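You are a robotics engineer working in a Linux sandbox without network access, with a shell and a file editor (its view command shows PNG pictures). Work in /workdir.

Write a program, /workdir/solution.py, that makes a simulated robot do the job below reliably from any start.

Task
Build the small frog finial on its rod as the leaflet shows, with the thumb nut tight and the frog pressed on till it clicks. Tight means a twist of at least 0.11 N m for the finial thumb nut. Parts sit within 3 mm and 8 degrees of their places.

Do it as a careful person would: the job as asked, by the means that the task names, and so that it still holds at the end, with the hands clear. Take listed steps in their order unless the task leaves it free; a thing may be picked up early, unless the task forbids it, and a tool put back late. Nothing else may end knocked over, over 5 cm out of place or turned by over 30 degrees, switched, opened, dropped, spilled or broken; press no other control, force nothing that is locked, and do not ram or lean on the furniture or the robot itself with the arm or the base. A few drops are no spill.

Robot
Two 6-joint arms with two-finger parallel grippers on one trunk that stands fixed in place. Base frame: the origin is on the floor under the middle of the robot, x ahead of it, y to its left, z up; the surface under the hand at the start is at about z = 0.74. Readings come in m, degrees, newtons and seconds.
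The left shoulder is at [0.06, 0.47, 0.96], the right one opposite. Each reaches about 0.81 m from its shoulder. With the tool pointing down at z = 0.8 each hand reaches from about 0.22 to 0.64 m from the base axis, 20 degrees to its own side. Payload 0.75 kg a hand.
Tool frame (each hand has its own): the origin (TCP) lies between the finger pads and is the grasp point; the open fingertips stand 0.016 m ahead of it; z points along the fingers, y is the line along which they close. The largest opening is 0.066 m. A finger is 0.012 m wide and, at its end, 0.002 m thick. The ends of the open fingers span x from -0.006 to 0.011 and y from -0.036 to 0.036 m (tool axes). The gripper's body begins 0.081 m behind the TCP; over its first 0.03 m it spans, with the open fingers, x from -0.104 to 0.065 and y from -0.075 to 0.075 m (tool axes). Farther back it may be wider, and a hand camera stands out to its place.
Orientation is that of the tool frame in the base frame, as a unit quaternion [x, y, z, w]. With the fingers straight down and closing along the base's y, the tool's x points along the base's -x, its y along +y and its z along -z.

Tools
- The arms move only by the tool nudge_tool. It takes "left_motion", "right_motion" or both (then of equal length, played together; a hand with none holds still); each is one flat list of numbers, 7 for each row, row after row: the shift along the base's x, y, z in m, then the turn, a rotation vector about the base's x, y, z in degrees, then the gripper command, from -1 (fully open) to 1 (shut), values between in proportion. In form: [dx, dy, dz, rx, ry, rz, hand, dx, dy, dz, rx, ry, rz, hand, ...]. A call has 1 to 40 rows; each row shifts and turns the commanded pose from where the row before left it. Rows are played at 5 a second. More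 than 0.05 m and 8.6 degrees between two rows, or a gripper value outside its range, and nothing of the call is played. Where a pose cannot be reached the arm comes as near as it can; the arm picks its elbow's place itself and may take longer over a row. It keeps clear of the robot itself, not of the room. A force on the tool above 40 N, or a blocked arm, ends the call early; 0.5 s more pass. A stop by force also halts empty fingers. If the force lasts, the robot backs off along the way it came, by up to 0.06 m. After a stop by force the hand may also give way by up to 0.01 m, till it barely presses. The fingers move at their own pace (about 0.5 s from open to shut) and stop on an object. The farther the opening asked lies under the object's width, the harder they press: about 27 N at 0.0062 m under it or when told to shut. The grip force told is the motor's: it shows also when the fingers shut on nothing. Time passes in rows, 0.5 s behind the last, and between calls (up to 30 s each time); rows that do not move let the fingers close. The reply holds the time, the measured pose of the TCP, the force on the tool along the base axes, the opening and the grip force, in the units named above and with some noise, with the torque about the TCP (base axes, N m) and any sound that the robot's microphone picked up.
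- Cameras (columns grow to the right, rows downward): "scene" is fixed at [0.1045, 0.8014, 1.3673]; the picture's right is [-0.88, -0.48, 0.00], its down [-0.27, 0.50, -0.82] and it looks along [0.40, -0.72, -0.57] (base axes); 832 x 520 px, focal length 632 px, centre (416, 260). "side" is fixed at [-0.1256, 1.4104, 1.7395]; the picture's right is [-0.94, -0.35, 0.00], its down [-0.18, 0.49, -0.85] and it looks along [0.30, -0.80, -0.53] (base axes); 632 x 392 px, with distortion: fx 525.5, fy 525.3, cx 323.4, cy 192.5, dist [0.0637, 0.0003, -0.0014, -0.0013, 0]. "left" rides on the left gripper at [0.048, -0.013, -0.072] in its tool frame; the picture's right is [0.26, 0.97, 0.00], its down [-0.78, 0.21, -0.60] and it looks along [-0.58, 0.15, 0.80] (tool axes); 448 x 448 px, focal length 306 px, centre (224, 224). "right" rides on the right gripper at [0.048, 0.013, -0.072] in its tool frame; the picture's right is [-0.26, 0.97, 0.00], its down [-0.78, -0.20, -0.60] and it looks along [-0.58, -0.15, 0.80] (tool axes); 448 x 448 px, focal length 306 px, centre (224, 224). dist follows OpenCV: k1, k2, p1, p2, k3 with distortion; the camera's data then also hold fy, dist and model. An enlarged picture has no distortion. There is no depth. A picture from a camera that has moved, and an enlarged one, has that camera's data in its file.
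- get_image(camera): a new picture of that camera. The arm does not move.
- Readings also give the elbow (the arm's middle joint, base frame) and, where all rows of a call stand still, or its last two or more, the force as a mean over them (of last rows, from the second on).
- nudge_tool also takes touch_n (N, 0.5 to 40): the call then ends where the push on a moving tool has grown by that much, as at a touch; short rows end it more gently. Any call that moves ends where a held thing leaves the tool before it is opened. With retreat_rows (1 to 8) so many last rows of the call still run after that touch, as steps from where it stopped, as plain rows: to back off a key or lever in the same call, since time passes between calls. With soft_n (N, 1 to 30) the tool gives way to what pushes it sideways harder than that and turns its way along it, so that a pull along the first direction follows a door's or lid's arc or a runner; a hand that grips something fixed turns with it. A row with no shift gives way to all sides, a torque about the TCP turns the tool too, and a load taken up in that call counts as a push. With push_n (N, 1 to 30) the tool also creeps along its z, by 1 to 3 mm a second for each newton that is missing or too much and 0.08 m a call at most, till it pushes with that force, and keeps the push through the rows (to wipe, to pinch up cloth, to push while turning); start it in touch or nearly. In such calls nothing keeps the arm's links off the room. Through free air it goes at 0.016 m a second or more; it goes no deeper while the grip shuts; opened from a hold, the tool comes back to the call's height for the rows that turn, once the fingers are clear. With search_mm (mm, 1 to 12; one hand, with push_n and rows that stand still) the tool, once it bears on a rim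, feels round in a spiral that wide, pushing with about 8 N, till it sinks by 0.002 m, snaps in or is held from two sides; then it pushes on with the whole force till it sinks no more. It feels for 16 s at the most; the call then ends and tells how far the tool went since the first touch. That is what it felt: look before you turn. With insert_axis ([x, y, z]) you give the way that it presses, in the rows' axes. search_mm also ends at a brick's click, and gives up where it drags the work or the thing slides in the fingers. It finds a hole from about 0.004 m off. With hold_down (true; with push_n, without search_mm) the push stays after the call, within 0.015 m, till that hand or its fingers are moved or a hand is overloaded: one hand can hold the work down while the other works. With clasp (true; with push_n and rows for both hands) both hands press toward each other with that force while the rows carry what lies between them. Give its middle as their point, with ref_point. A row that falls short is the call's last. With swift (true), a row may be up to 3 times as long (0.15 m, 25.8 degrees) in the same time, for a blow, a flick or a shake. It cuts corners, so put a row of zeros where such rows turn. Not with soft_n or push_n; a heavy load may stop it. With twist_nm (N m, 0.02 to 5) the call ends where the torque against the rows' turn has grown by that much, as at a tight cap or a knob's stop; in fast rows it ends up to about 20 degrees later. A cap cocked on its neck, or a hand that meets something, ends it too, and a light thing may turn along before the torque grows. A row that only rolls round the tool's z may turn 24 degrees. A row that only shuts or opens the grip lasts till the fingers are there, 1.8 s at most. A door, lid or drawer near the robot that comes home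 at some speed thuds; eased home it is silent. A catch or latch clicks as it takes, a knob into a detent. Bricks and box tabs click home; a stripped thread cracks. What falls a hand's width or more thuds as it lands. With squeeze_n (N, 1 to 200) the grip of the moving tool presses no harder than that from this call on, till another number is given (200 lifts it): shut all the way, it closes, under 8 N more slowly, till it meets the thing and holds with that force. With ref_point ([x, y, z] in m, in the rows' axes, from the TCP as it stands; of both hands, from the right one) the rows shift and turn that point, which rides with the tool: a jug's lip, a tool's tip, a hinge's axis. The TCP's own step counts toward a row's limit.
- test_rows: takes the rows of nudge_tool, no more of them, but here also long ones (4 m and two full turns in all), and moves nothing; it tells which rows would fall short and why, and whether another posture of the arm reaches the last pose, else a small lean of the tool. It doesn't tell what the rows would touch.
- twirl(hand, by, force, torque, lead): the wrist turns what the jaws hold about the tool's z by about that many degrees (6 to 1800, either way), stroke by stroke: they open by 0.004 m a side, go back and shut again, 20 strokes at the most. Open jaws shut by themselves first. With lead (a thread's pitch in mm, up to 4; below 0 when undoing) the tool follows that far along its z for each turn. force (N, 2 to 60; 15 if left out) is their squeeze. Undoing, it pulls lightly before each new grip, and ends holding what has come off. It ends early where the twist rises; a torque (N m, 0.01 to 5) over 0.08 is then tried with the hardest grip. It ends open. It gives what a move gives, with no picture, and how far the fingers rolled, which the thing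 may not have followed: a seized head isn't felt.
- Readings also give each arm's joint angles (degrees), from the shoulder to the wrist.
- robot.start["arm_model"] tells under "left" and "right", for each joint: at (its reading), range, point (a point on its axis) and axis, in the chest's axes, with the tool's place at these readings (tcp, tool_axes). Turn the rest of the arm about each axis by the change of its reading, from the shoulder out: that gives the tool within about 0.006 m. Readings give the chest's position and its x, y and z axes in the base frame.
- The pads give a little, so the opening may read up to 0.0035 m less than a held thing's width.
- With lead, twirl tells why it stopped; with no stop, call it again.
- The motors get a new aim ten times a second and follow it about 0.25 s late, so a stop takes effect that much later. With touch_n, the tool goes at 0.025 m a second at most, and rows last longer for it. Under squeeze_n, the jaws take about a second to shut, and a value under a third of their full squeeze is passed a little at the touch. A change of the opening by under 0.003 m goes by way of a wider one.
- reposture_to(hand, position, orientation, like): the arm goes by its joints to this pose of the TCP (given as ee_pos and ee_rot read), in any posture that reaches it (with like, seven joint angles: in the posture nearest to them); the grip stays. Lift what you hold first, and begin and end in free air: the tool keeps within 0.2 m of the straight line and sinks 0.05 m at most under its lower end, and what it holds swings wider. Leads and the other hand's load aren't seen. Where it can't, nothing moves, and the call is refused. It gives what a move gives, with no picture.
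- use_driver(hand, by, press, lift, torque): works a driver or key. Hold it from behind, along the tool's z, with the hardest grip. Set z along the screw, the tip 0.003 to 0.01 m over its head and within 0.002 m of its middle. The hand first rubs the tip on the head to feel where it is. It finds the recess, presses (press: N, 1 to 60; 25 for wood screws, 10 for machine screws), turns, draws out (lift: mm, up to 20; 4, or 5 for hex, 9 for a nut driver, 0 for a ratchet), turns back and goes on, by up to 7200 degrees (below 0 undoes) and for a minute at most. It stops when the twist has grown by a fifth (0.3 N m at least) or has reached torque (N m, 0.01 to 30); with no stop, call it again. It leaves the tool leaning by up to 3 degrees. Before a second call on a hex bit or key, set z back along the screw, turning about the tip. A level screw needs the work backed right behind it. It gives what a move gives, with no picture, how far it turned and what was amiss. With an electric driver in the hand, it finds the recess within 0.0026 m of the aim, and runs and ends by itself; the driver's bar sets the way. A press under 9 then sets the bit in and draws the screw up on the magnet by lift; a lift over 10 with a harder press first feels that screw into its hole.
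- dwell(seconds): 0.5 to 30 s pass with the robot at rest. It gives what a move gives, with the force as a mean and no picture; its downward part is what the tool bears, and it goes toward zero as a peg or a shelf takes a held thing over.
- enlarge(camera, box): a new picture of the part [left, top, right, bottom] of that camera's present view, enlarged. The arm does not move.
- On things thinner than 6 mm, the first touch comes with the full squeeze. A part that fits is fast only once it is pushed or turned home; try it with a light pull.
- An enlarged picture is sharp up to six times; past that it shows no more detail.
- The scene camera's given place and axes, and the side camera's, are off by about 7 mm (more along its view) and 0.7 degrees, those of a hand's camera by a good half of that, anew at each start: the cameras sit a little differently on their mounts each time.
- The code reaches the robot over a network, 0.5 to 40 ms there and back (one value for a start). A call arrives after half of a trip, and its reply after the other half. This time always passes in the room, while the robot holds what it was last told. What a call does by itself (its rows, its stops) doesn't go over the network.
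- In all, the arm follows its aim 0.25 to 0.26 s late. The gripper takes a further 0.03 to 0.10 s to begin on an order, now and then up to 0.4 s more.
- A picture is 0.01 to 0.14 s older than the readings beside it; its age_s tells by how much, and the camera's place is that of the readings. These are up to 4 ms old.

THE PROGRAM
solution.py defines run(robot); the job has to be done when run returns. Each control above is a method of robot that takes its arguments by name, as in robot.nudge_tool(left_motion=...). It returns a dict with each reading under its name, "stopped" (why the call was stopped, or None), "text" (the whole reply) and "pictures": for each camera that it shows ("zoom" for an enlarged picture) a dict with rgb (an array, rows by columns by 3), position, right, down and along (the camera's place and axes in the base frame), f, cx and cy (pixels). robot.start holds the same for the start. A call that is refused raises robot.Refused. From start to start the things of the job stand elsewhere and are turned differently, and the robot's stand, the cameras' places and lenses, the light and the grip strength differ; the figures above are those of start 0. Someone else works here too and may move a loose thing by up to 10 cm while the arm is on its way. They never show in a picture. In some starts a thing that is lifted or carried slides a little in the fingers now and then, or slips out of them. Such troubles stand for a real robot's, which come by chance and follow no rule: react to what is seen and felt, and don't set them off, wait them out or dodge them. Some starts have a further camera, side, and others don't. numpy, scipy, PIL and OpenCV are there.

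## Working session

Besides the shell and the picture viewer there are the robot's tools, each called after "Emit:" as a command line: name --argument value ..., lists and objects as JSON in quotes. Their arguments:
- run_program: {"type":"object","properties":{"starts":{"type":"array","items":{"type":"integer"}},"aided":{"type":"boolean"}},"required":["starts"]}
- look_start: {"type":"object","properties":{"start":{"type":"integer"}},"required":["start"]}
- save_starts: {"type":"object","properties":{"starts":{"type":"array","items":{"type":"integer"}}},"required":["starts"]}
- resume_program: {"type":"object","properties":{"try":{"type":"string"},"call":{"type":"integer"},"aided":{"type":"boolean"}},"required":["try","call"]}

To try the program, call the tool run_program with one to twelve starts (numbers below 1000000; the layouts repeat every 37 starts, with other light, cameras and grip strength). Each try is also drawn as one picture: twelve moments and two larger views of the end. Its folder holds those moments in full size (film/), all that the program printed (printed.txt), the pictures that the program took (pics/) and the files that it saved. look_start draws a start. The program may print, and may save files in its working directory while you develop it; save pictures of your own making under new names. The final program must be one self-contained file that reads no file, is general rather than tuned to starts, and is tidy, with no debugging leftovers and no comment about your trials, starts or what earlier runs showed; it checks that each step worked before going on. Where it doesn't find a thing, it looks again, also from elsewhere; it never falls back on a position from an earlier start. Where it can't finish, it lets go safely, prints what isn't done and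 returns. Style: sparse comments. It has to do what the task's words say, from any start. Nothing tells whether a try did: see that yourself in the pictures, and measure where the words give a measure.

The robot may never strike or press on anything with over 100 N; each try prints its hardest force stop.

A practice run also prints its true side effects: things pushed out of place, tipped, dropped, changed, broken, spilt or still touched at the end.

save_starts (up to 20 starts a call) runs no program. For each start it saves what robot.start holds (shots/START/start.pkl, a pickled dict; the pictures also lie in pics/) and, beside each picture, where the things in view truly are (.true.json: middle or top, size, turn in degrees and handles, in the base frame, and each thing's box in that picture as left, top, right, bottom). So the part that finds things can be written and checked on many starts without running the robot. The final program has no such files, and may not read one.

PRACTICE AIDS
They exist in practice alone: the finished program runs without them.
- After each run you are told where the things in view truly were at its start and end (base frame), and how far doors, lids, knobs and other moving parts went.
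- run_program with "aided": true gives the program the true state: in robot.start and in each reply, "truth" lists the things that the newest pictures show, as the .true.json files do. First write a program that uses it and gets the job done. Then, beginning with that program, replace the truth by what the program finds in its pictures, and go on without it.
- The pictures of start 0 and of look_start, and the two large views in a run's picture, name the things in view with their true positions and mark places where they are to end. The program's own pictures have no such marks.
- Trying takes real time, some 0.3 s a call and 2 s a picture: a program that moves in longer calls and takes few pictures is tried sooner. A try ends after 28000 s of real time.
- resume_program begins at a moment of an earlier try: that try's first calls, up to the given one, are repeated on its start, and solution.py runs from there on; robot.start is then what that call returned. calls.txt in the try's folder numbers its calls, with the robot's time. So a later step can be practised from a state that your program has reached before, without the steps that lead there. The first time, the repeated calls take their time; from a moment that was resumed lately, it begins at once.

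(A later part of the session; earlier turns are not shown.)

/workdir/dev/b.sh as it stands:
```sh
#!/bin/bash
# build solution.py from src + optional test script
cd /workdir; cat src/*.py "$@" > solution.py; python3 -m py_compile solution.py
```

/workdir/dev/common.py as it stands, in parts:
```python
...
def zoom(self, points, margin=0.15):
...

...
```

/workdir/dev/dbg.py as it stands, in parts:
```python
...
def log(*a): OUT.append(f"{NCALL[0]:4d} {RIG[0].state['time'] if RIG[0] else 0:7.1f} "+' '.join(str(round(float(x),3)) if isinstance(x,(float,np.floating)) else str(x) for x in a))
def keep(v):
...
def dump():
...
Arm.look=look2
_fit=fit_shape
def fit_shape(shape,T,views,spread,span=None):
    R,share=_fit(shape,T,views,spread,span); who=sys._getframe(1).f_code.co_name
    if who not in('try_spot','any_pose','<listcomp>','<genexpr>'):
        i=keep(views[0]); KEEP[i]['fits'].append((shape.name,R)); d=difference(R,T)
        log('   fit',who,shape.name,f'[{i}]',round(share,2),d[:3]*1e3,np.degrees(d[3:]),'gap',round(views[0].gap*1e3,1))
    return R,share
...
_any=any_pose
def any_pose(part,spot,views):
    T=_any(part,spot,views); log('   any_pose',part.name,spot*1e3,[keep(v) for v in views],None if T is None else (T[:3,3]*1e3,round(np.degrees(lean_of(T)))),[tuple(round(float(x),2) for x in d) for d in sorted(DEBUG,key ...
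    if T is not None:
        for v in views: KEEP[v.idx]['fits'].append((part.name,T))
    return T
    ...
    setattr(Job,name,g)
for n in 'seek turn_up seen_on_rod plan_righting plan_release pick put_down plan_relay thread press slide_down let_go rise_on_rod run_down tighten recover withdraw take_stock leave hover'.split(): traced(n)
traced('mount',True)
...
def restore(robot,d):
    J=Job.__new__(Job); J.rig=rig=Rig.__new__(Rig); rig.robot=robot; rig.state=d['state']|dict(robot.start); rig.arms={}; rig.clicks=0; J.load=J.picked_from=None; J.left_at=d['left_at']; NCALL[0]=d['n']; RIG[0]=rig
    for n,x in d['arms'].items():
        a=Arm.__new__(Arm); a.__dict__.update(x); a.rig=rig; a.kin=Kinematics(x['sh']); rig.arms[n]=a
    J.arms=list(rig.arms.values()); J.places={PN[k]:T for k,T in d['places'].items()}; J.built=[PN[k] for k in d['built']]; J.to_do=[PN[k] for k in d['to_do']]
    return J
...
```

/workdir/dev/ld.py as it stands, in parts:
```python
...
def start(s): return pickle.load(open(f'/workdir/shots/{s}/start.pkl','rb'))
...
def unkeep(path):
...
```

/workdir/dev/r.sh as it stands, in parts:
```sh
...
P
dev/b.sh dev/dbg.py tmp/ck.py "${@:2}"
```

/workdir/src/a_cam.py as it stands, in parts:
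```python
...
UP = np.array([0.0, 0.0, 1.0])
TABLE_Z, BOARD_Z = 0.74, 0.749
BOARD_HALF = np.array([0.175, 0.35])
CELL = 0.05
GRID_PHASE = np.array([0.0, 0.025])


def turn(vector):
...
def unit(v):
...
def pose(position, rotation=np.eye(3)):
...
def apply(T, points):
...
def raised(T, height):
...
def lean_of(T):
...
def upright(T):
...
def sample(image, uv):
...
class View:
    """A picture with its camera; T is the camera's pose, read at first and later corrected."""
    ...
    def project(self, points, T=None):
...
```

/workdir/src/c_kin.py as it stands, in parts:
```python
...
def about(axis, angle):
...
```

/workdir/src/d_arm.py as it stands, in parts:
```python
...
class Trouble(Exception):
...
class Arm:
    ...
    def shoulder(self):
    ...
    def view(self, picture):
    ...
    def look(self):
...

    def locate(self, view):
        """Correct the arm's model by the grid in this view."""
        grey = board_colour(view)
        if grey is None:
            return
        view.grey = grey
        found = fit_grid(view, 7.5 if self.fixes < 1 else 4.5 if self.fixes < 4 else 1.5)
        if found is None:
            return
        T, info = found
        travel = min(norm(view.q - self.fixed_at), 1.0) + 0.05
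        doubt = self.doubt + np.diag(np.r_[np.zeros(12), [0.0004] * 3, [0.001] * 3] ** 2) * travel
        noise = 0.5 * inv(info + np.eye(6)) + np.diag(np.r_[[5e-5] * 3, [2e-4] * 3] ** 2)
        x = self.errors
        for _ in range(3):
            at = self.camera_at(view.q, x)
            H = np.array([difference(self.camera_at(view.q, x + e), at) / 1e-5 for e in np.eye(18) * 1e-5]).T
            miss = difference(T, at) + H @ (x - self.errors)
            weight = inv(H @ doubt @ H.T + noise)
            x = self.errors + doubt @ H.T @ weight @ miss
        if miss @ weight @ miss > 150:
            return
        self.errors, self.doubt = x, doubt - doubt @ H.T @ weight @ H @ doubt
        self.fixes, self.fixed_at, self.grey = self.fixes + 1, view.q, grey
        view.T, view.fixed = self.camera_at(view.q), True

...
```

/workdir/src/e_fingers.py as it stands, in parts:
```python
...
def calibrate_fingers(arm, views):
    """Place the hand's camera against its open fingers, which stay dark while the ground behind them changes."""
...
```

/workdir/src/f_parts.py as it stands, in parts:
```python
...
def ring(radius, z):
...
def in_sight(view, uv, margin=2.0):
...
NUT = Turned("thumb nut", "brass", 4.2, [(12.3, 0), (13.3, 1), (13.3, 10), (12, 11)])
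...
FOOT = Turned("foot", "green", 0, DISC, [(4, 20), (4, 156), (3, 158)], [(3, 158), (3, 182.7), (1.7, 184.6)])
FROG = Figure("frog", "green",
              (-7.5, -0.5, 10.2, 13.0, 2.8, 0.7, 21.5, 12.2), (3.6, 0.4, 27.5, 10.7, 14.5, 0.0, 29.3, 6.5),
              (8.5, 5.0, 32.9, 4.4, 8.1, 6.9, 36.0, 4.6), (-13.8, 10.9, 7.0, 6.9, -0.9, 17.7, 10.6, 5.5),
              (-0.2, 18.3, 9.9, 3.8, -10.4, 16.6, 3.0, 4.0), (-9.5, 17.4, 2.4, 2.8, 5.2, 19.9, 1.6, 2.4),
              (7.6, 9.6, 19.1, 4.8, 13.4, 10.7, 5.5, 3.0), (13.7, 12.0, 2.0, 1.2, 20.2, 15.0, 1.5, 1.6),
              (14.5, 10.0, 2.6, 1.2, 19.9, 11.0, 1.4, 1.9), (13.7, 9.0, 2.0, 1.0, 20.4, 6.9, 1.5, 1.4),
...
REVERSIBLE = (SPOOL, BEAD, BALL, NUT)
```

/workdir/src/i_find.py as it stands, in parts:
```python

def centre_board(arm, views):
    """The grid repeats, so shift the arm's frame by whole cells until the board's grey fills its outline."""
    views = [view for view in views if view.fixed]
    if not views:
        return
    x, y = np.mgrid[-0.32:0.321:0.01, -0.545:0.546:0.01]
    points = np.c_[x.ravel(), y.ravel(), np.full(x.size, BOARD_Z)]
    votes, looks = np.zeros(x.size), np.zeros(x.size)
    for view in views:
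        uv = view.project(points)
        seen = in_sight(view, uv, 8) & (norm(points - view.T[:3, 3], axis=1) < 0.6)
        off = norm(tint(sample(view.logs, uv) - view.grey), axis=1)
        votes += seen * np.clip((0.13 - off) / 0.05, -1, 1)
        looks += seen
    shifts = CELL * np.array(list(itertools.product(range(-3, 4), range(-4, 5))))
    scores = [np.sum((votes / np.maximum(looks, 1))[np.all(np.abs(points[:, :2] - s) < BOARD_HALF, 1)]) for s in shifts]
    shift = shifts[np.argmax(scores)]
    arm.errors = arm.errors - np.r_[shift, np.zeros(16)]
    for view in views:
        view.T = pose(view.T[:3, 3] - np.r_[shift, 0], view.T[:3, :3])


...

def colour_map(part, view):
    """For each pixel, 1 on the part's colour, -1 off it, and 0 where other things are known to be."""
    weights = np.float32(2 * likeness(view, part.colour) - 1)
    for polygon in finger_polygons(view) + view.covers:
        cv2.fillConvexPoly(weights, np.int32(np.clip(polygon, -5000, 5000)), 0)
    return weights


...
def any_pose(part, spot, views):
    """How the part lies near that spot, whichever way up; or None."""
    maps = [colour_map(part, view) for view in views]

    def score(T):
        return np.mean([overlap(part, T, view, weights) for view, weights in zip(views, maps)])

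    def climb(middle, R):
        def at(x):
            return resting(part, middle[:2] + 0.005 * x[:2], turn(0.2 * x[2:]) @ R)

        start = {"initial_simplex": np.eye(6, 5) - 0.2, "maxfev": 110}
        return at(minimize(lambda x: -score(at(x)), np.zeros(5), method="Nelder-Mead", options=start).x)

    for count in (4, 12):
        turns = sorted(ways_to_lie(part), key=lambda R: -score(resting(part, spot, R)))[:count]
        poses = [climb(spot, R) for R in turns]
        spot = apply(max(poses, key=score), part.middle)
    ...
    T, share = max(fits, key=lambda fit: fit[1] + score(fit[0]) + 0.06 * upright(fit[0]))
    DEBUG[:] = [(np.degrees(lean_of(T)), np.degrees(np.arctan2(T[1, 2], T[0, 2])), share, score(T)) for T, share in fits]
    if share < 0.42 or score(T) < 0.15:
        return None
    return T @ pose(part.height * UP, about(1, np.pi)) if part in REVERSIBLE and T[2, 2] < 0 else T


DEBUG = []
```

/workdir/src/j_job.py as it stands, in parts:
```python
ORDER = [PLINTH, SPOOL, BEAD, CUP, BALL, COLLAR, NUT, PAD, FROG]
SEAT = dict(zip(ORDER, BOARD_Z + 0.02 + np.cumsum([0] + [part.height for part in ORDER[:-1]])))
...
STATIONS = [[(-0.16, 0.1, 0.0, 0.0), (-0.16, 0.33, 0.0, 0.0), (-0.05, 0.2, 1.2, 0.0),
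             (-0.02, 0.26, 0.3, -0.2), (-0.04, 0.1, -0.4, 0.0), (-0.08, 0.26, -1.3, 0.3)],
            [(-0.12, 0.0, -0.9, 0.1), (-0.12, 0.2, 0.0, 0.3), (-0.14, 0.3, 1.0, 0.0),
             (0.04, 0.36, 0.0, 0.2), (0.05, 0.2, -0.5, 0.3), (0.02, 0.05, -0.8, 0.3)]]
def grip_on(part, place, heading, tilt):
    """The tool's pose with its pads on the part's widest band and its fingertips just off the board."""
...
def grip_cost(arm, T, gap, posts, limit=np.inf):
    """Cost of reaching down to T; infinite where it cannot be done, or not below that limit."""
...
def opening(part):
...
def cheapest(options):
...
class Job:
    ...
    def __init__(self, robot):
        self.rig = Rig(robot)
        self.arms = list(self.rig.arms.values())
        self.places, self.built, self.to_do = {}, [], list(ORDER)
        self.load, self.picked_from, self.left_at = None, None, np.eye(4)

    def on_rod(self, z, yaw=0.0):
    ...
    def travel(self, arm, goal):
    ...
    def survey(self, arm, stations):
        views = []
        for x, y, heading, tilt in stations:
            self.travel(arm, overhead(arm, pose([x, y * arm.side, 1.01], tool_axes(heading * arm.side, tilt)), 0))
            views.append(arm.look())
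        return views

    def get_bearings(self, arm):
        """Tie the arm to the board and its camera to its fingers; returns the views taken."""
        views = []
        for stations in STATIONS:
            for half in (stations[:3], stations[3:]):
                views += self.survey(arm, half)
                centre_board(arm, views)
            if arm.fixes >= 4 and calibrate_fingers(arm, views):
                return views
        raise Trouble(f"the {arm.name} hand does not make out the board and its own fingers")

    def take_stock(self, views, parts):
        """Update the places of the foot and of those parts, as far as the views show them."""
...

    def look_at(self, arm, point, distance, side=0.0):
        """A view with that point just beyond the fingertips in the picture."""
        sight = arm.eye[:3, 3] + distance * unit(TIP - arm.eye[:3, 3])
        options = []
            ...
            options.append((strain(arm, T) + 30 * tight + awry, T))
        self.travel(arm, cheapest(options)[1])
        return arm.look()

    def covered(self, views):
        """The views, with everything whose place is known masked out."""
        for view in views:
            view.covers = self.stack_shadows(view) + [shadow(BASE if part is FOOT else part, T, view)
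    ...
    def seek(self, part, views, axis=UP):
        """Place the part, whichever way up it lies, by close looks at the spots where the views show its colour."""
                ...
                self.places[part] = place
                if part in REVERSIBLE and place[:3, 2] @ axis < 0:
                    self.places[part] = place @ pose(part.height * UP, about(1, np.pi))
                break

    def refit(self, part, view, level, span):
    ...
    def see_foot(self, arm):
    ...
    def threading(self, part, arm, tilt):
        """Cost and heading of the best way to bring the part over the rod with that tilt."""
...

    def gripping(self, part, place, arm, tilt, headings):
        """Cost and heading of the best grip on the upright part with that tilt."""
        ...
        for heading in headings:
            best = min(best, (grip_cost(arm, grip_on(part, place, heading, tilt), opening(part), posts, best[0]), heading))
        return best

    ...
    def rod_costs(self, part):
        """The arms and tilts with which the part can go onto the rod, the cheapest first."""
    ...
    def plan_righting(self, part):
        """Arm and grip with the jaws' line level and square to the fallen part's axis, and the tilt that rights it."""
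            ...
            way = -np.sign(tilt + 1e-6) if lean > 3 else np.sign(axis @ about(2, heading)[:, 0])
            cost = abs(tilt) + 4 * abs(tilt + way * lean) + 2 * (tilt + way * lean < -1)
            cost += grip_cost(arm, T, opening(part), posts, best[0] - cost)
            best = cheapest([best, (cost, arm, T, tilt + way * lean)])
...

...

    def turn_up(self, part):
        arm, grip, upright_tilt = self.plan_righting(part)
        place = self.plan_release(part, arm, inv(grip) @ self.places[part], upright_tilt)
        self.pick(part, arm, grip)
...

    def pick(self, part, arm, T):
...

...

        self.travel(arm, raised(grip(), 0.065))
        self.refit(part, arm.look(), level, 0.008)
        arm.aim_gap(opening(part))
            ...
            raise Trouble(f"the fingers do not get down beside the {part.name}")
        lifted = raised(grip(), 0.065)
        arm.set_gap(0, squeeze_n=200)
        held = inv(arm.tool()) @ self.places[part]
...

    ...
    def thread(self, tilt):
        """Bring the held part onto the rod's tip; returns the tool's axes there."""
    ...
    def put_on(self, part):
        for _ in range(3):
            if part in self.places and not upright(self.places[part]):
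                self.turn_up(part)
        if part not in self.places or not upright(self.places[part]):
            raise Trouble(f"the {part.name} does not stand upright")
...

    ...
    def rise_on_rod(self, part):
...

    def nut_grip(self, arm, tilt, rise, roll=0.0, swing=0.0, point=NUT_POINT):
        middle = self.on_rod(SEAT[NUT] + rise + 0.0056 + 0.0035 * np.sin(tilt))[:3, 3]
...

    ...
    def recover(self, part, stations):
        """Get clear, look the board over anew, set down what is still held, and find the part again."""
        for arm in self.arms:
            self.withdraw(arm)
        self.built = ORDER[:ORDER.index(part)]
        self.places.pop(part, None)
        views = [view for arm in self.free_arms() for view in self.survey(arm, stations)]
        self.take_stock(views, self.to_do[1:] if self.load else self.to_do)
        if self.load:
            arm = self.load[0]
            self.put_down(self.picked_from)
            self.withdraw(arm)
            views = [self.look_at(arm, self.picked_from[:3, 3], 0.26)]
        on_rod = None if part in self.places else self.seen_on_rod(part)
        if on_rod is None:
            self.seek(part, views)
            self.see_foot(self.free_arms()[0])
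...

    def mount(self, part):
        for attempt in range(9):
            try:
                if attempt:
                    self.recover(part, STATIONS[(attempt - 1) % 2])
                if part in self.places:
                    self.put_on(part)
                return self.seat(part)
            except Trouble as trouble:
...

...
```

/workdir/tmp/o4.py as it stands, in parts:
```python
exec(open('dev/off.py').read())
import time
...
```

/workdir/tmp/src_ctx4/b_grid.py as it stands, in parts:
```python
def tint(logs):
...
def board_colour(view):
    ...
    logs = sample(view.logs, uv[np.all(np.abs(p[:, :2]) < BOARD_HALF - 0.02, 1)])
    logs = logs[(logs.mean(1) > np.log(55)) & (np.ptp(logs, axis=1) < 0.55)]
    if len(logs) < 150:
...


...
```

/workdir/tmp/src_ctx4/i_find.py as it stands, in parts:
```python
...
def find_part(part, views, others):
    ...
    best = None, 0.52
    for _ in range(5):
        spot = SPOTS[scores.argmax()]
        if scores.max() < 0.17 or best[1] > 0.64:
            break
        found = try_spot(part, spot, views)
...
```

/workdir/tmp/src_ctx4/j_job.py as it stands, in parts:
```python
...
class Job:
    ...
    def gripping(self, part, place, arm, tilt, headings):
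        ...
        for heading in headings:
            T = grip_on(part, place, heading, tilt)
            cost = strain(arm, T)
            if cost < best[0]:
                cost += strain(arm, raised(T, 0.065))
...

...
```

View /workdir/tmp/a.png

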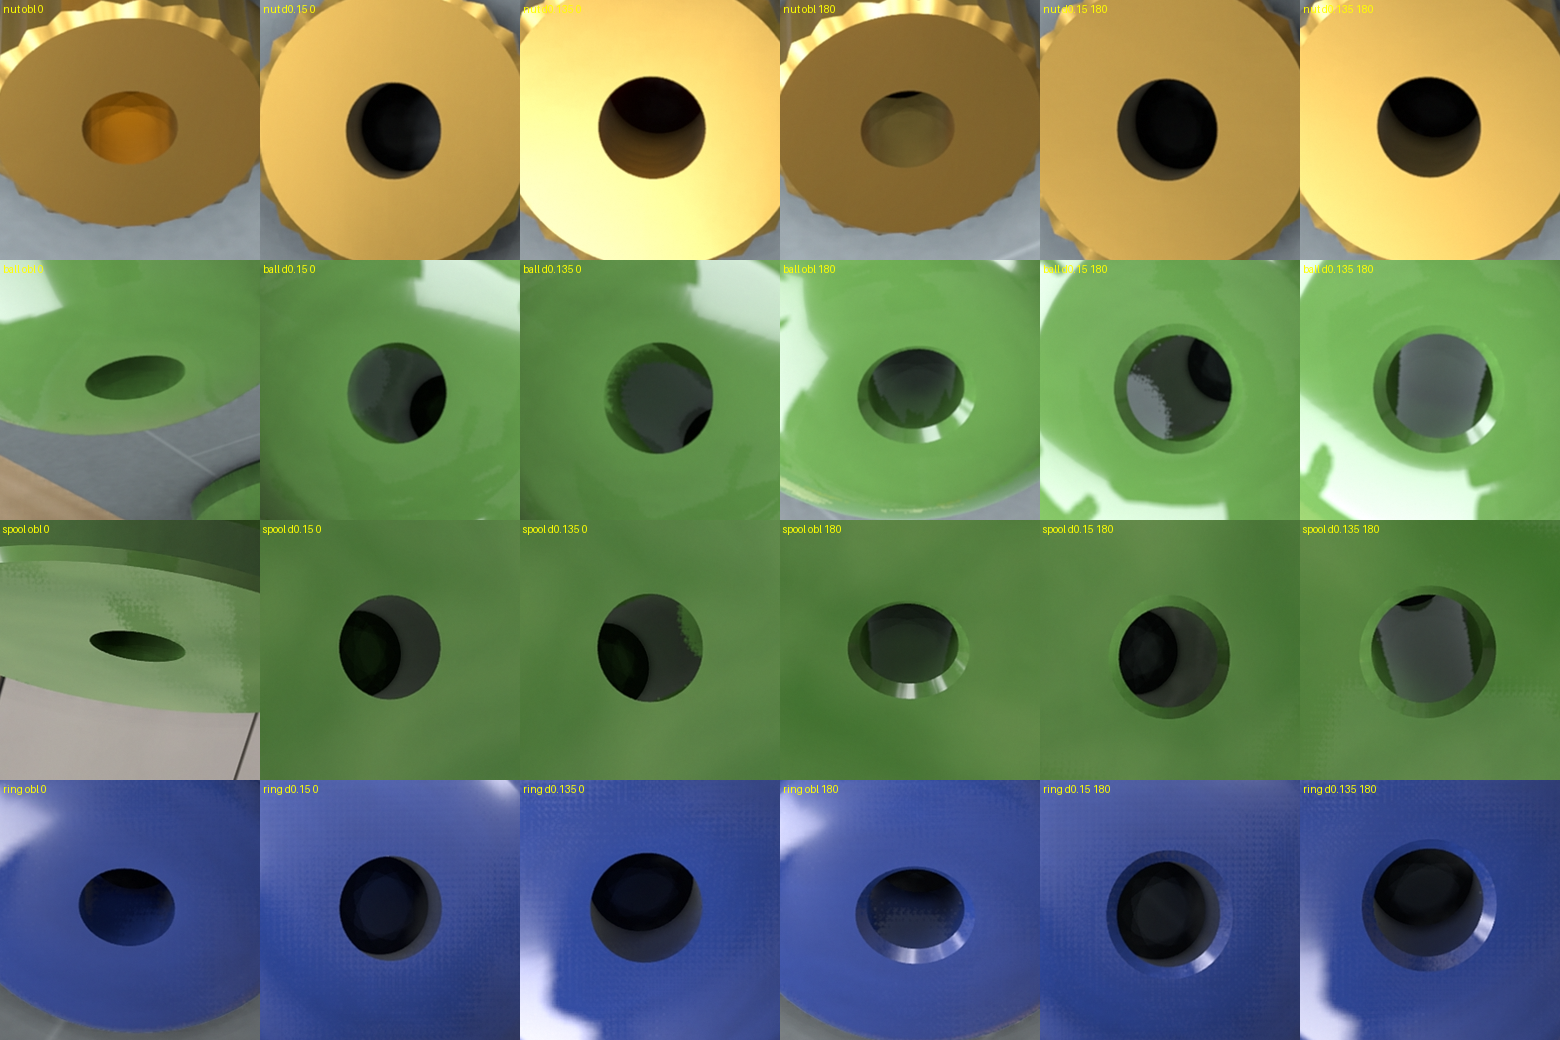

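```bash
cd /workdir && cat > tmp/z2.py <<'E'
exec(open('dev/ld.py').read())
def ring_shares(view, centre):
    shifts = np.mgrid[-20:21, -20:21, :1].reshape(3, -1).T * 0.0001
    soft = cv2.GaussianBlur(view.logs, (0, 0), 1.5)
    out=[]
    for r in (0.0045,0.0052,0.0054,0.0055,0.0056,0.0058):
        a, b, c = (sample(soft, view.project(centre + shifts[:, None] + ring(r + d, 0))) for d in (-0.0002, 0.0002, 0.0006))
        step, rest = norm(a - b, axis=2), norm(b - c, axis=2)
        out.append(np.max(np.mean((step - rest) / (step + rest + 0.02), 1)))
    return out
for s in (76,78,83):
  for z in pickle.load(open(f'runs/039_start{s}/zoom.pkl','rb')):
    if 'nut' in z['part']: continue
    T=z['T']; v=View(dict(rgb=z['rgb'],f=z['f'],cx=z['c'][0],cy=z['c'][1],position=T[:3,3],right=T[:3,0],down=T[:3,1],along=T[:3,2]))
    ang=np.degrees(np.arccos(unit(T[:3,3]-z['top'])[2]))
    print(s,z['part'].split()[-1].ljust(5),z['tag'].ljust(6),str(z['tilt']).rjust(3),round(ang),np.array(ring_shares(v,z['top'])))
E
python3 tmp/z2.py | sort -k4,4n -k3,3 -s
for d in runs/03[3478]*; do awk '/mount thumb nut/{f=1} f&&/-> rise_on_rod/{printf "%s ", $NF; exit}' $d/log.txt; done; echo
for d in runs/03[347]*; do awk '/ tighten /{f=1} f&&/fit see_nut/{n++} /mount lily/{exit} END{printf "%d ", n}' $d/log.txt; done; echo
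python3 - <<'E'
exec(open('dev/ld.py').read())
for f in sorted(glob.glob('runs/03[347]*/mount_disc.pkl')):
    d=pickle.load(open(f,'rb')); a,b=d['arms']['left']['errors'],d['arms']['right']['errors']
    p=np.array([-0.15,-0.15,1.07]); print((apply(pose(a[:3],turn(a[3:6])),p)-apply(pose(b[:3],turn(b[3:6])),p))[:2].round(3)*1000,end=' ')
E
```

```text
76 ball  d0.135   0 11 [0.75 0.33 0.32 0.29 0.31 0.27]
76 ring  d0.135   0 16 [0.72 0.41 0.35 0.33 0.32 0.29]
78 ball  d0.135   0 17 [0.72 0.42 0.37 0.36 0.34 0.3 ]
78 ring  d0.135   0 19 [0.69 0.4  0.35 0.33 0.34 0.31]
83 ball  d0.135   0 15 [0.7  0.36 0.3  0.29 0.27 0.26]
83 ball  d0.135   0 19 [0.63 0.39 0.31 0.3  0.28 0.28]
83 ring  d0.135   0 19 [0.72 0.39 0.38 0.39 0.4  0.34]
76 ball  d0.15    0 8 [0.71 0.36 0.3  0.29 0.26 0.31]
76 ring  d0.15    0 7 [0.75 0.4  0.37 0.34 0.35 0.31]
78 ball  d0.15    0 8 [0.72 0.44 0.39 0.35 0.34 0.32]
78 ring  d0.15    0 10 [0.75 0.44 0.36 0.35 0.32 0.31]
83 ball  d0.15    0 7 [0.74 0.36 0.3  0.3  0.3  0.29]
83 ball  d0.15    0 6 [0.68 0.38 0.37 0.35 0.31 0.3 ]
83 ring  d0.15    0 7 [0.72 0.41 0.33 0.34 0.34 0.3 ]
76 ball  obl      0 66 [0.56 0.46 0.4  0.37 0.33 0.27]
76 ring  obl      0 38 [0.66 0.4  0.33 0.32 0.32 0.27]
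78 ball  obl      0 39 [0.67 0.42 0.39 0.34 0.35 0.3 ]
78 ring  obl      0 41 [0.66 0.4  0.32 0.31 0.31 0.29]
83 ball  obl      0 34 [0.64 0.48 0.36 0.34 0.32 0.31]
83 ball  obl      0 36 [0.66 0.36 0.32 0.3  0.28 0.26]
83 ring  obl      0 36 [0.64 0.38 0.32 0.32 0.32 0.3 ]
76 spool d0.135   0 10 [0.72 0.37 0.32 0.31 0.29 0.26]
78 spool d0.135   0 18 [0.69 0.4  0.34 0.32 0.33 0.28]
83 spool d0.135   0 15 [0.74 0.36 0.35 0.33 0.3  0.27]
76 spool d0.15    0 7 [0.73 0.38 0.34 0.32 0.3  0.29]
78 spool d0.15    0 8 [0.73 0.41 0.35 0.32 0.3  0.29]
83 spool d0.15    0 6 [0.71 0.37 0.33 0.33 0.3  0.29]
76 spool obl      0 73 [0.43 0.57 0.5  0.47 0.4  0.37]
78 spool obl      0 34 [0.71 0.39 0.33 0.32 0.33 0.31]
83 spool obl      0 40 [0.7  0.37 0.33 0.3  0.31 0.27]
76 ball  d0.135 180 17 [0.68 0.5  0.47 0.53 0.72 0.64]
76 ring  d0.135 180 16 [0.78 0.5  0.42 0.62 0.81 0.69]
78 ball  d0.135 180 18 [0.67 0.48 0.4  0.61 0.78 0.64]
78 ring  d0.135 180 19 [0.72 0.51 0.44 0.57 0.77 0.7 ]
83 ring  d0.135 180 15 [0.79 0.57 0.53 0.6  0.78 0.67]
76 ball  d0.15  180 8 [0.74 0.54 0.46 0.58 0.62 0.6 ]
76 ring  d0.15  180 8 [0.77 0.47 0.33 0.6  0.75 0.59]
78 ball  d0.15  180 8 [0.69 0.54 0.41 0.61 0.76 0.63]
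78 ring  d0.15  180 9 [0.68 0.54 0.4  0.58 0.79 0.67]
83 ring  d0.15  180 6 [0.76 0.59 0.44 0.6  0.82 0.76]
76 ball  obl    180 37 [0.61 0.5  0.5  0.58 0.71 0.72]
76 ring  obl    180 37 [0.6  0.49 0.47 0.6  0.78 0.8 ]
78 ball  obl    180 37 [0.61 0.47 0.5  0.63 0.76 0.65]
78 ring  obl    180 37 [0.6  0.47 0.41 0.61 0.78 0.69]
83 ring  obl    180 36 [0.58 0.5  0.45 0.58 0.78 0.77]
76 spool d0.135 180 18 [0.72 0.52 0.53 0.62 0.78 0.66]
78 spool d0.135 180 17 [0.76 0.54 0.43 0.61 0.77 0.71]
83 spool d0.135 180 15 [0.74 0.55 0.39 0.67 0.88 0.78]
76 spool d0.15  180 7 [0.72 0.55 0.54 0.63 0.78 0.69]
78 spool d0.15  180 8 [0.75 0.57 0.39 0.62 0.78 0.7 ]
83 spool d0.15  180 6 [0.79 0.56 0.36 0.69 0.87 0.79]
76 spool obl    180 38 [0.61 0.49 0.55 0.64 0.79 0.71]
78 spool obl    180 37 [0.61 0.49 0.48 0.65 0.79 0.71]
83 spool obl    180 35 [0.49 0.49 0.35 0.68 0.85 0.76]
0.0072 0.0074 0.0074 0.0069 0.0076 0.0074 0.0075 0.0072 0.0073 0.0072 0.0073 0.0074 0.0075 0.0073 0.0073 0.0073 0.007 0.0073 0.0074 0.0072 0.0074 0.0075 0.0075 -0.0002 0.0004 0.0073 
5 2 3 9 8 7 5 4 0 5 3 3 5 1 20 4 13 2 2 3 5 6 
[13. -3.] [9. 4.] [ 9. -9.] [13.  3.] [6. 4.] [ -6. -12.] [13.  2.] [11. -4.] [-8. -1.] [-17.  -4.] [ 2. -7.] [ 3. -0.] [14. -2.] [-5. -3.] [-15.  -5.] [6. 3.] [-8. -1.] [-13.  -2.] [20. 13.] [-10.   9.] [-6.  9.] [14. -1.] 
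```

```bash
cd /workdir && cp -r src tmp/src_ctx6 && python3 - <<'E'
def edit(p,*pairs):
    s=open(p).read()
    for a,b in pairs:
        assert s.count(a)==1,(p,a,s.count(a)); s=s.replace(a,b)
    open(p,'w').write(s)
edit('src/a_cam.py',('GRID_PHASE = np.array([0.0, 0.025])\n','GRID_PHASE = np.array([0.0, 0.025])\nGLARE = np.log(250 + 8)\n'))
edit('src/b_grid.py',("logs = logs[(logs.mean(1) > np.log(55)) & (np.ptp(logs, axis=1) < 0.55)]","logs = logs[(logs.mean(1) > np.log(55)) & (logs.max(1) < GLARE) & (np.ptp(logs, axis=1) < 0.55)]"))
edit('src/d_arm.py',('''    def locate(self, view):''','''    def zoom(self, point):
        middle = np.clip(self.look().project(point), 40, 408).astype(int)
        box = np.r_[middle - 37, middle + 37].tolist()
        return self.view(self.rig.robot.enlarge(camera=self.name, box=box)["pictures"]["zoom"])

    def locate(self, view):'''))
s=open('src/i_find.py').read()
i=s.index('def centre_board'); j=s.index('HUES =')
s=s[:i]+'''def board_fits(views):
    """For shifts by whole cells, how well the board's grey fills its outline in these views."""
    x, y = np.mgrid[-0.32:0.321:0.01, -0.545:0.546:0.01]
    points = np.c_[x.ravel(), y.ravel(), np.full(x.size, BOARD_Z)]
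    votes, looks = np.zeros(x.size), np.zeros(x.size)
    for view in views:
        uv = view.project(points)
        seen = in_sight(view, uv, 8) & (norm(points - view.T[:3, 3], axis=1) < 0.6)
        logs = sample(view.logs, uv)
        off = norm(tint(logs - view.grey), axis=1)
        votes += seen * np.where(logs.max(1) < GLARE, np.clip((0.13 - off) / 0.05, -1, 1), -0.5)
        looks += seen
    shifts = CELL * np.array(list(itertools.product(range(-3, 4), range(-4, 5))))
    return [(np.sum((votes / np.maximum(looks, 1))[np.all(np.abs(points[:, :2] - s) < BOARD_HALF, 1)]), s) for s in shifts]


def centre_board(arms, views):
    """The grid repeats, so shift each arm's frame by the whole cells that suit its views and the other arm."""
    def merit(pair):
        first, second = (arm.errors[:2] - shift for arm, (_, shift) in zip(arms, pair))
        return sum(fit - norm(shift) for fit, shift in pair) - 100 * (norm(first - second) / 0.025) ** 2

    own = [[view for view in views if view.fixed and view.arm is arm] for arm in arms]
    for arm, seen, (_, shift) in zip(arms, own, max(itertools.product(*map(board_fits, own)), key=merit)):
        arm.errors = arm.errors - np.r_[shift, np.zeros(16)]
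        for view in seen:
            view.T = pose(view.T[:3, 3] - np.r_[shift, 0], view.T[:3, :3])


'''+s[j:]
open('src/i_find.py','w').write(s)
edit('src/i_find.py',
('''    DEBUG[:] = [(np.degrees(lean_of(T)), np.degrees(np.arctan2(T[1, 2], T[0, 2])), share, score(T)) for T, share in fits]
    if share < 0.42 or score(T) < 0.15:
        return None
    return T @ pose(part.height * UP, about(1, np.pi)) if part in REVERSIBLE and T[2, 2] < 0 else T


DEBUG = []
''','''    if share < (0.37 if part is FROG else 0.42) or score(T) < 0.15:
        return None
    return flipped(part, T) if part in REVERSIBLE and T[2, 2] < 0 else T


def countersunk(view, mouth):
    """Whether this enlarged view shows a countersink round the bore's mouth, as the parts have on their undersides."""
    centres = mouth + np.mgrid[-20:21, -20:21, :1].reshape(3, -1).T[:, None] * 0.0001
    soft = cv2.GaussianBlur(view.logs, (0, 0), 1.5)
    inner, outer, beyond = (sample(soft, view.project(centres + ring(r, 0))) for r in (0.00545, 0.00585, 0.00625))
    step, rest = norm(inner - outer, axis=2), norm(outer - beyond, axis=2)
    return np.mean((step - rest) / (step + rest + 0.02), 1).max() > 0.53
'''),
('''def colour_map(part, view):''','''def flipped(part, T):
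    return T @ pose(part.height * UP, about(1, np.pi))


def colour_map(part, view):'''))
edit('src/j_job.py',
('''        self.places, self.built, self.to_do = {}, [], list(ORDER)
''','''        self.places, self.built, self.to_do, self.failed_grips = {}, [], list(ORDER), []
'''),
('''    def get_bearings(self, arm):
        """Tie the arm to the board and its camera to its fingers; returns the views taken."""
        views = []
        for stations in STATIONS:
            for half in (stations[:3], stations[3:]):
                views += self.survey(arm, half)
                centre_board(arm, views)
            if arm.fixes >= 4 and calibrate_fingers(arm, views):
                return views
''','''    def get_bearings(self, arm, views):
        """Tie the arm to the board and its camera to its fingers, adding to the views."""
        for stations in STATIONS:
            for half in (stations[:3], stations[3:]):
                views += self.survey(arm, half)
                centre_board(self.arms, views)
            if arm.fixes >= 4 and calibrate_fingers(arm, [view for view in views if view.arm is arm]):
                return
'''),
('''    def look_at(self, arm, point, distance, side=0.0):
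        """A view with that point just beyond the fingertips in the picture."""
''','''    def face(self, arm, point, distance, side=0.0):
        """Go to where the hand's camera sees that point just beyond the fingertips."""
'''),
('''        self.travel(arm, cheapest(options)[1])
        return arm.look()
''','''        self.travel(arm, cheapest(options)[1])

    def look_at(self, arm, point, distance, side=0.0):
        self.face(arm, point, distance, side)
        return arm.look()
'''),
('''                if part in REVERSIBLE and place[:3, 2] @ axis < 0:
                    self.places[part] = place @ pose(part.height * UP, about(1, np.pi))
                break
''','''                if part in REVERSIBLE and self.ends_swapped(part, arm, axis):
                    self.places[part] = flipped(part, place)
                break

    def ends_swapped(self, part, arm, axis):
        """Tell the like ends of a part apart: by the countersink if that can be seen, else by the axis expected."""
        place = self.places[part]
        if part is NUT or not upright(place):
            return place[:3, 2] @ axis < 0
        mouth = apply(place, part.height * UP)
        self.face(arm, mouth, 0.15, 0.7)
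        return countersunk(arm.zoom(mouth), mouth)
'''),
('''            best = min(best, (grip_cost(arm, grip_on(part, place, heading, tilt), opening(part), posts, best[0]), heading))
''','''            T = grip_on(part, place, heading, tilt)
            best = min(best, (self.shunned(T) + grip_cost(arm, T, opening(part), posts, best[0]), heading))
'''),
('''    def gripping(self, part''','''    def shunned(self, T):
        return 2 * sum(norm(T - failed) < 0.4 for failed in self.failed_grips)

    def gripping(self, part'''),
("cost = abs(tilt) + 4 * abs(tilt + way * lean) + 2 * (tilt + way * lean < -1)\n","cost = abs(tilt) + 4 * abs(tilt + way * lean) + 2 * (tilt + way * lean < -1) + self.shunned(T)\n"),
('''    def turn_up(self, part):
        arm, grip, upright_tilt = self.plan_righting(part)
''','''    def turn_up(self, part, arm, grip, upright_tilt):
'''),
('''        self.travel(arm, raised(grip(), 0.065))
''','''        self.failed_grips.append(T)
        self.travel(arm, raised(grip(), 0.065))
'''),
('''        lifted = raised(grip(), 0.065)
''','''        self.failed_grips.pop()
        lifted = raised(grip(), 0.065)
'''),
('''        for _ in range(3):
            if part in self.places and not upright(self.places[part]):
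                self.turn_up(part)
''','''        for _ in range(5):
            if part in self.places and not upright(self.places[part]):
                self.turn_up(part, *self.plan_righting(part))
'''),
('''    def nut_grip(self''','''    def start_nut(self):
        """Put the nut on its thread. Upside down it drops past the thread; then take it off and turn it over."""
        for _ in range(3):
            self.put_on(NUT)
            if self.rise_on_rod(NUT) > 0.003:
                return
            _, arm, tilt = self.rod_costs(NUT)[0]
            grip = grip_on(NUT, self.on_rod(SEAT[NUT] + 0.001), self.threading(NUT, arm, tilt)[1], tilt)
            self.places[NUT] = flipped(NUT, self.on_rod(SEAT[NUT]))
            self.turn_up(NUT, arm, grip, tilt - np.pi)
        raise Trouble("the thumb nut finds no thread")

    def nut_grip(self'''),
('''    def mount(self, part):
''','''    def mount(self, part):
        self.failed_grips = []
'''),
('''                if part in self.places:
                    self.put_on(part)
''','''                if part is NUT and part in self.places:
                    self.start_nut()
                elif part in self.places:
                    self.put_on(part)
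'''),
('''        for arm in self.arms:
            arm.locate(arm.view(self.rig.robot.start["pictures"][arm.name]))
        views = [view for arm in self.arms for view in self.get_bearings(arm)]
        for stations in STATIONS[::-1] * 2:
            self.take_stock(views, ORDER)
            for part in ORDER:
                if FOOT in self.places and part not in self.places:
                    self.seek(part, views)
            missing = [part.name for part in [FOOT] + ORDER if part not in self.places]
            if not missing:
                return self.see_foot(min(self.arms, key=lambda arm: norm(arm.shoulder() - self.on_rod(0)[:3, 3])))
            views = [view for arm in self.arms for view in self.survey(arm, stations)]
        raise Trouble("not found: " + ", ".join(missing))
''','''        views = []
        for arm in self.arms:
            arm.locate(arm.view(self.rig.robot.start["pictures"][arm.name]))
        for arm in self.arms:
            self.get_bearings(arm, views)
        self.take_stock(views, ORDER)
        for stations in STATIONS[::-1]:
            if any(part not in self.places for part in [FOOT] + ORDER):
                views += [view for arm in self.arms for view in self.survey(arm, stations)]
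                self.take_stock(views, ORDER)
                for part in ORDER:
                    if FOOT in self.places and part not in self.places:
                        self.seek(part, views)
        if FOOT not in self.places:
            raise Trouble("the foot is not found")
        self.see_foot(min(self.arms, key=lambda arm: norm(arm.shoulder() - self.on_rod(0)[:3, 3])))
'''))
edit('dev/dbg.py',(",[tuple(round(float(x),2) for x in d) for d in sorted(DEBUG,key=lambda d:-d[2]-d[3])[:4]])",",BEST[0])"),
("def any_pose(part,spot,views):\n    T=_any","BEST=[None]\ndef any_pose(part,spot,views):\n    FITS.clear(); T=_any"),
("T=_any(part,spot,views); log(","T=_any(part,spot,views); BEST[0]=sorted(FITS)[::-1][:4]; log("),
("    if who not in('try_spot'","    if who=='any_pose': FITS.append((round(share,2),round(np.degrees(lean_of(R)))))\n    if who not in('try_spot'"),
("_fit=fit_shape\n","_fit=fit_shape; FITS=[]\n"),
("'seek turn_up ","'seek ends_swapped turn_up "),
("J.load=J.picked_from=None;","J.load=J.picked_from=None; J.failed_grips=[];"))
edit('dev/off.py',("J.load=J.picked_from=None;","J.load=J.picked_from=None; J.failed_grips=[];"))
E
dev/b.sh dev/dbg.py && cat > tmp/c1.py <<'E'
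exec(open('dev/ld.py').read())
import os
def unk(path,n):
    pickle.dump(pickle.load(open(path,'rb'))[:n],open('tmp/one.pkl','wb')); return unkeep('tmp/one.pkl')
for d in sorted(glob.glob('runs/03[3479]*')):
    V=unk(d+'/keep.pkl',12); out=[]
    for n in ('left','right'):
        vs=[v for v in V if v.arm.name==n and v.fixed]
        for v in vs: v.covers=[]
        f=sorted(board_fits(vs),key=lambda x:-x[0]); out.append(f"{n} {len(vs)} best {np.round(f[0][1]/CELL).astype(int)} {f[0][0]:.0f} margin {f[0][0]-f[1][0]:.0f}")
    print(d[5:].ljust(12),*out)
E
python3 tmp/c1.py
```

```text
033_start2   left 6 best [0 0] 1246 margin 165 right 6 best [0 0] 1295 margin 166
033_start3   left 6 best [0 0] 1285 margin 144 right 6 best [0 0] 1262 margin 106
033_start4   left 6 best [0 0] 1315 margin 175 right 6 best [0 0] 1316 margin 136
033_start6   left 6 best [0 0] 1194 margin 62 right 6 best [0 0] 1501 margin 133
034_start0   left 6 best [0 0] 1303 margin 125 right 5 best [0 0] 1220 margin 143
034_start1   left 6 best [0 0] 1366 margin 170 right 6 best [0 0] 1307 margin 105
034_start10  left 6 best [0 0] 1290 margin 129 right 6 best [0 0] 1288 margin 166
034_start11  left 6 best [0 0] 1164 margin 174 right 6 best [0 0] 1265 margin 146
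034_start12  left 6 best [0 0] 1280 margin 135 right 6 best [0 0] 1332 margin 135
034_start13  left 6 best [0 0] 1296 margin 152 right 5 best [0 0] 1271 margin 139
034_start14  left 6 best [0 0] 1323 margin 150 right 6 best [0 0] 1350 margin 163
034_start15  left 6 best [0 0] 1228 margin 162 right 6 best [0 0] 1230 margin 120
034_start5   left 6 best [0 0] 1310 margin 102 right 6 best [0 0] 1387 margin 165
034_start7   left 6 best [0 0] 1329 margin 175 right 6 best [0 0] 1217 margin 145
034_start8   left 6 best [0 0] 1283 margin 100 right 6 best [0 0] 1277 margin 148
034_start9   left 6 best [0 0] 1281 margin 173 right 6 best [0 0] 1192 margin 173
037_start12  left 6 best [0 0] 1272 margin 135 right 6 best [0 0] 1335 margin 135
037_start16  left 6 best [0 0] 1288 margin 175 right 6 best [0 0] 1333 margin 138
037_start17  left 6 best [0 0] 1257 margin 157 right 6 best [0 0] 1392 margin 175
037_start18  left 6 best [0 0] 1471 margin 175 right 6 best [0 0] 1187 margin 133
037_start19  left 6 best [0 0] 1336 margin 161 right 6 best [0 0] 1297 margin 90
037_start5   left 6 best [0 0] 1307 margin 101 right 6 best [0 0] 1386 margin 165
039_start76  left 6 best [0 0] 1314 margin 175 right 6 best [0 0] 1293 margin 167
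039_start78  left 6 best [0 0] 1305 margin 150 right 6 best [0 0] 1306 margin 109
039_start80  left 4 best [0 0] 1245 margin 63 right 5 best [0 4] 1308 margin 89
039_start83  left 6 best [0 0] 1296 margin 170 right 6 best [0 0] 1181 margin 165
```

```bash
cd /workdir && cat > dev/ed.py <<'E'
def edit(p,*pairs):
    s=open(p).read()
    for a,b in pairs:
        assert s.count(a)==1,(p,a,s.count(a)); s=s.replace(a,b)
    open(p,'w').write(s)
E
python3 - <<'E'
exec(open('dev/ed.py').read())
edit('src/i_find.py',("- 100 * (norm(first - second) / 0.025) ** 2","- 50 * (norm(first - second) / 0.025) ** 2"))
edit('src/j_job.py',('''        self.take_stock(views, ORDER)
        for stations in STATIONS[::-1]:
            if any(part not in self.places for part in [FOOT] + ORDER):
                views += [view for arm in self.arms for view in self.survey(arm, stations)]
                self.take_stock(views, ORDER)
                for part in ORDER:
                    if FOOT in self.places and part not in self.places:
                        self.seek(part, views)
''','''        for attempt in range(3):
            if attempt:
                views = [view for arm in self.arms for view in self.survey(arm, STATIONS[attempt % 2])]
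            self.take_stock(views, ORDER)
            for part in ORDER:
                if FOOT in self.places and part not in self.places:
                    self.seek(part, views)
            if all(part in self.places for part in [FOOT] + ORDER):
                break
'''))
E
dev/b.sh dev/dbg.py
```

```text
(no output)
```

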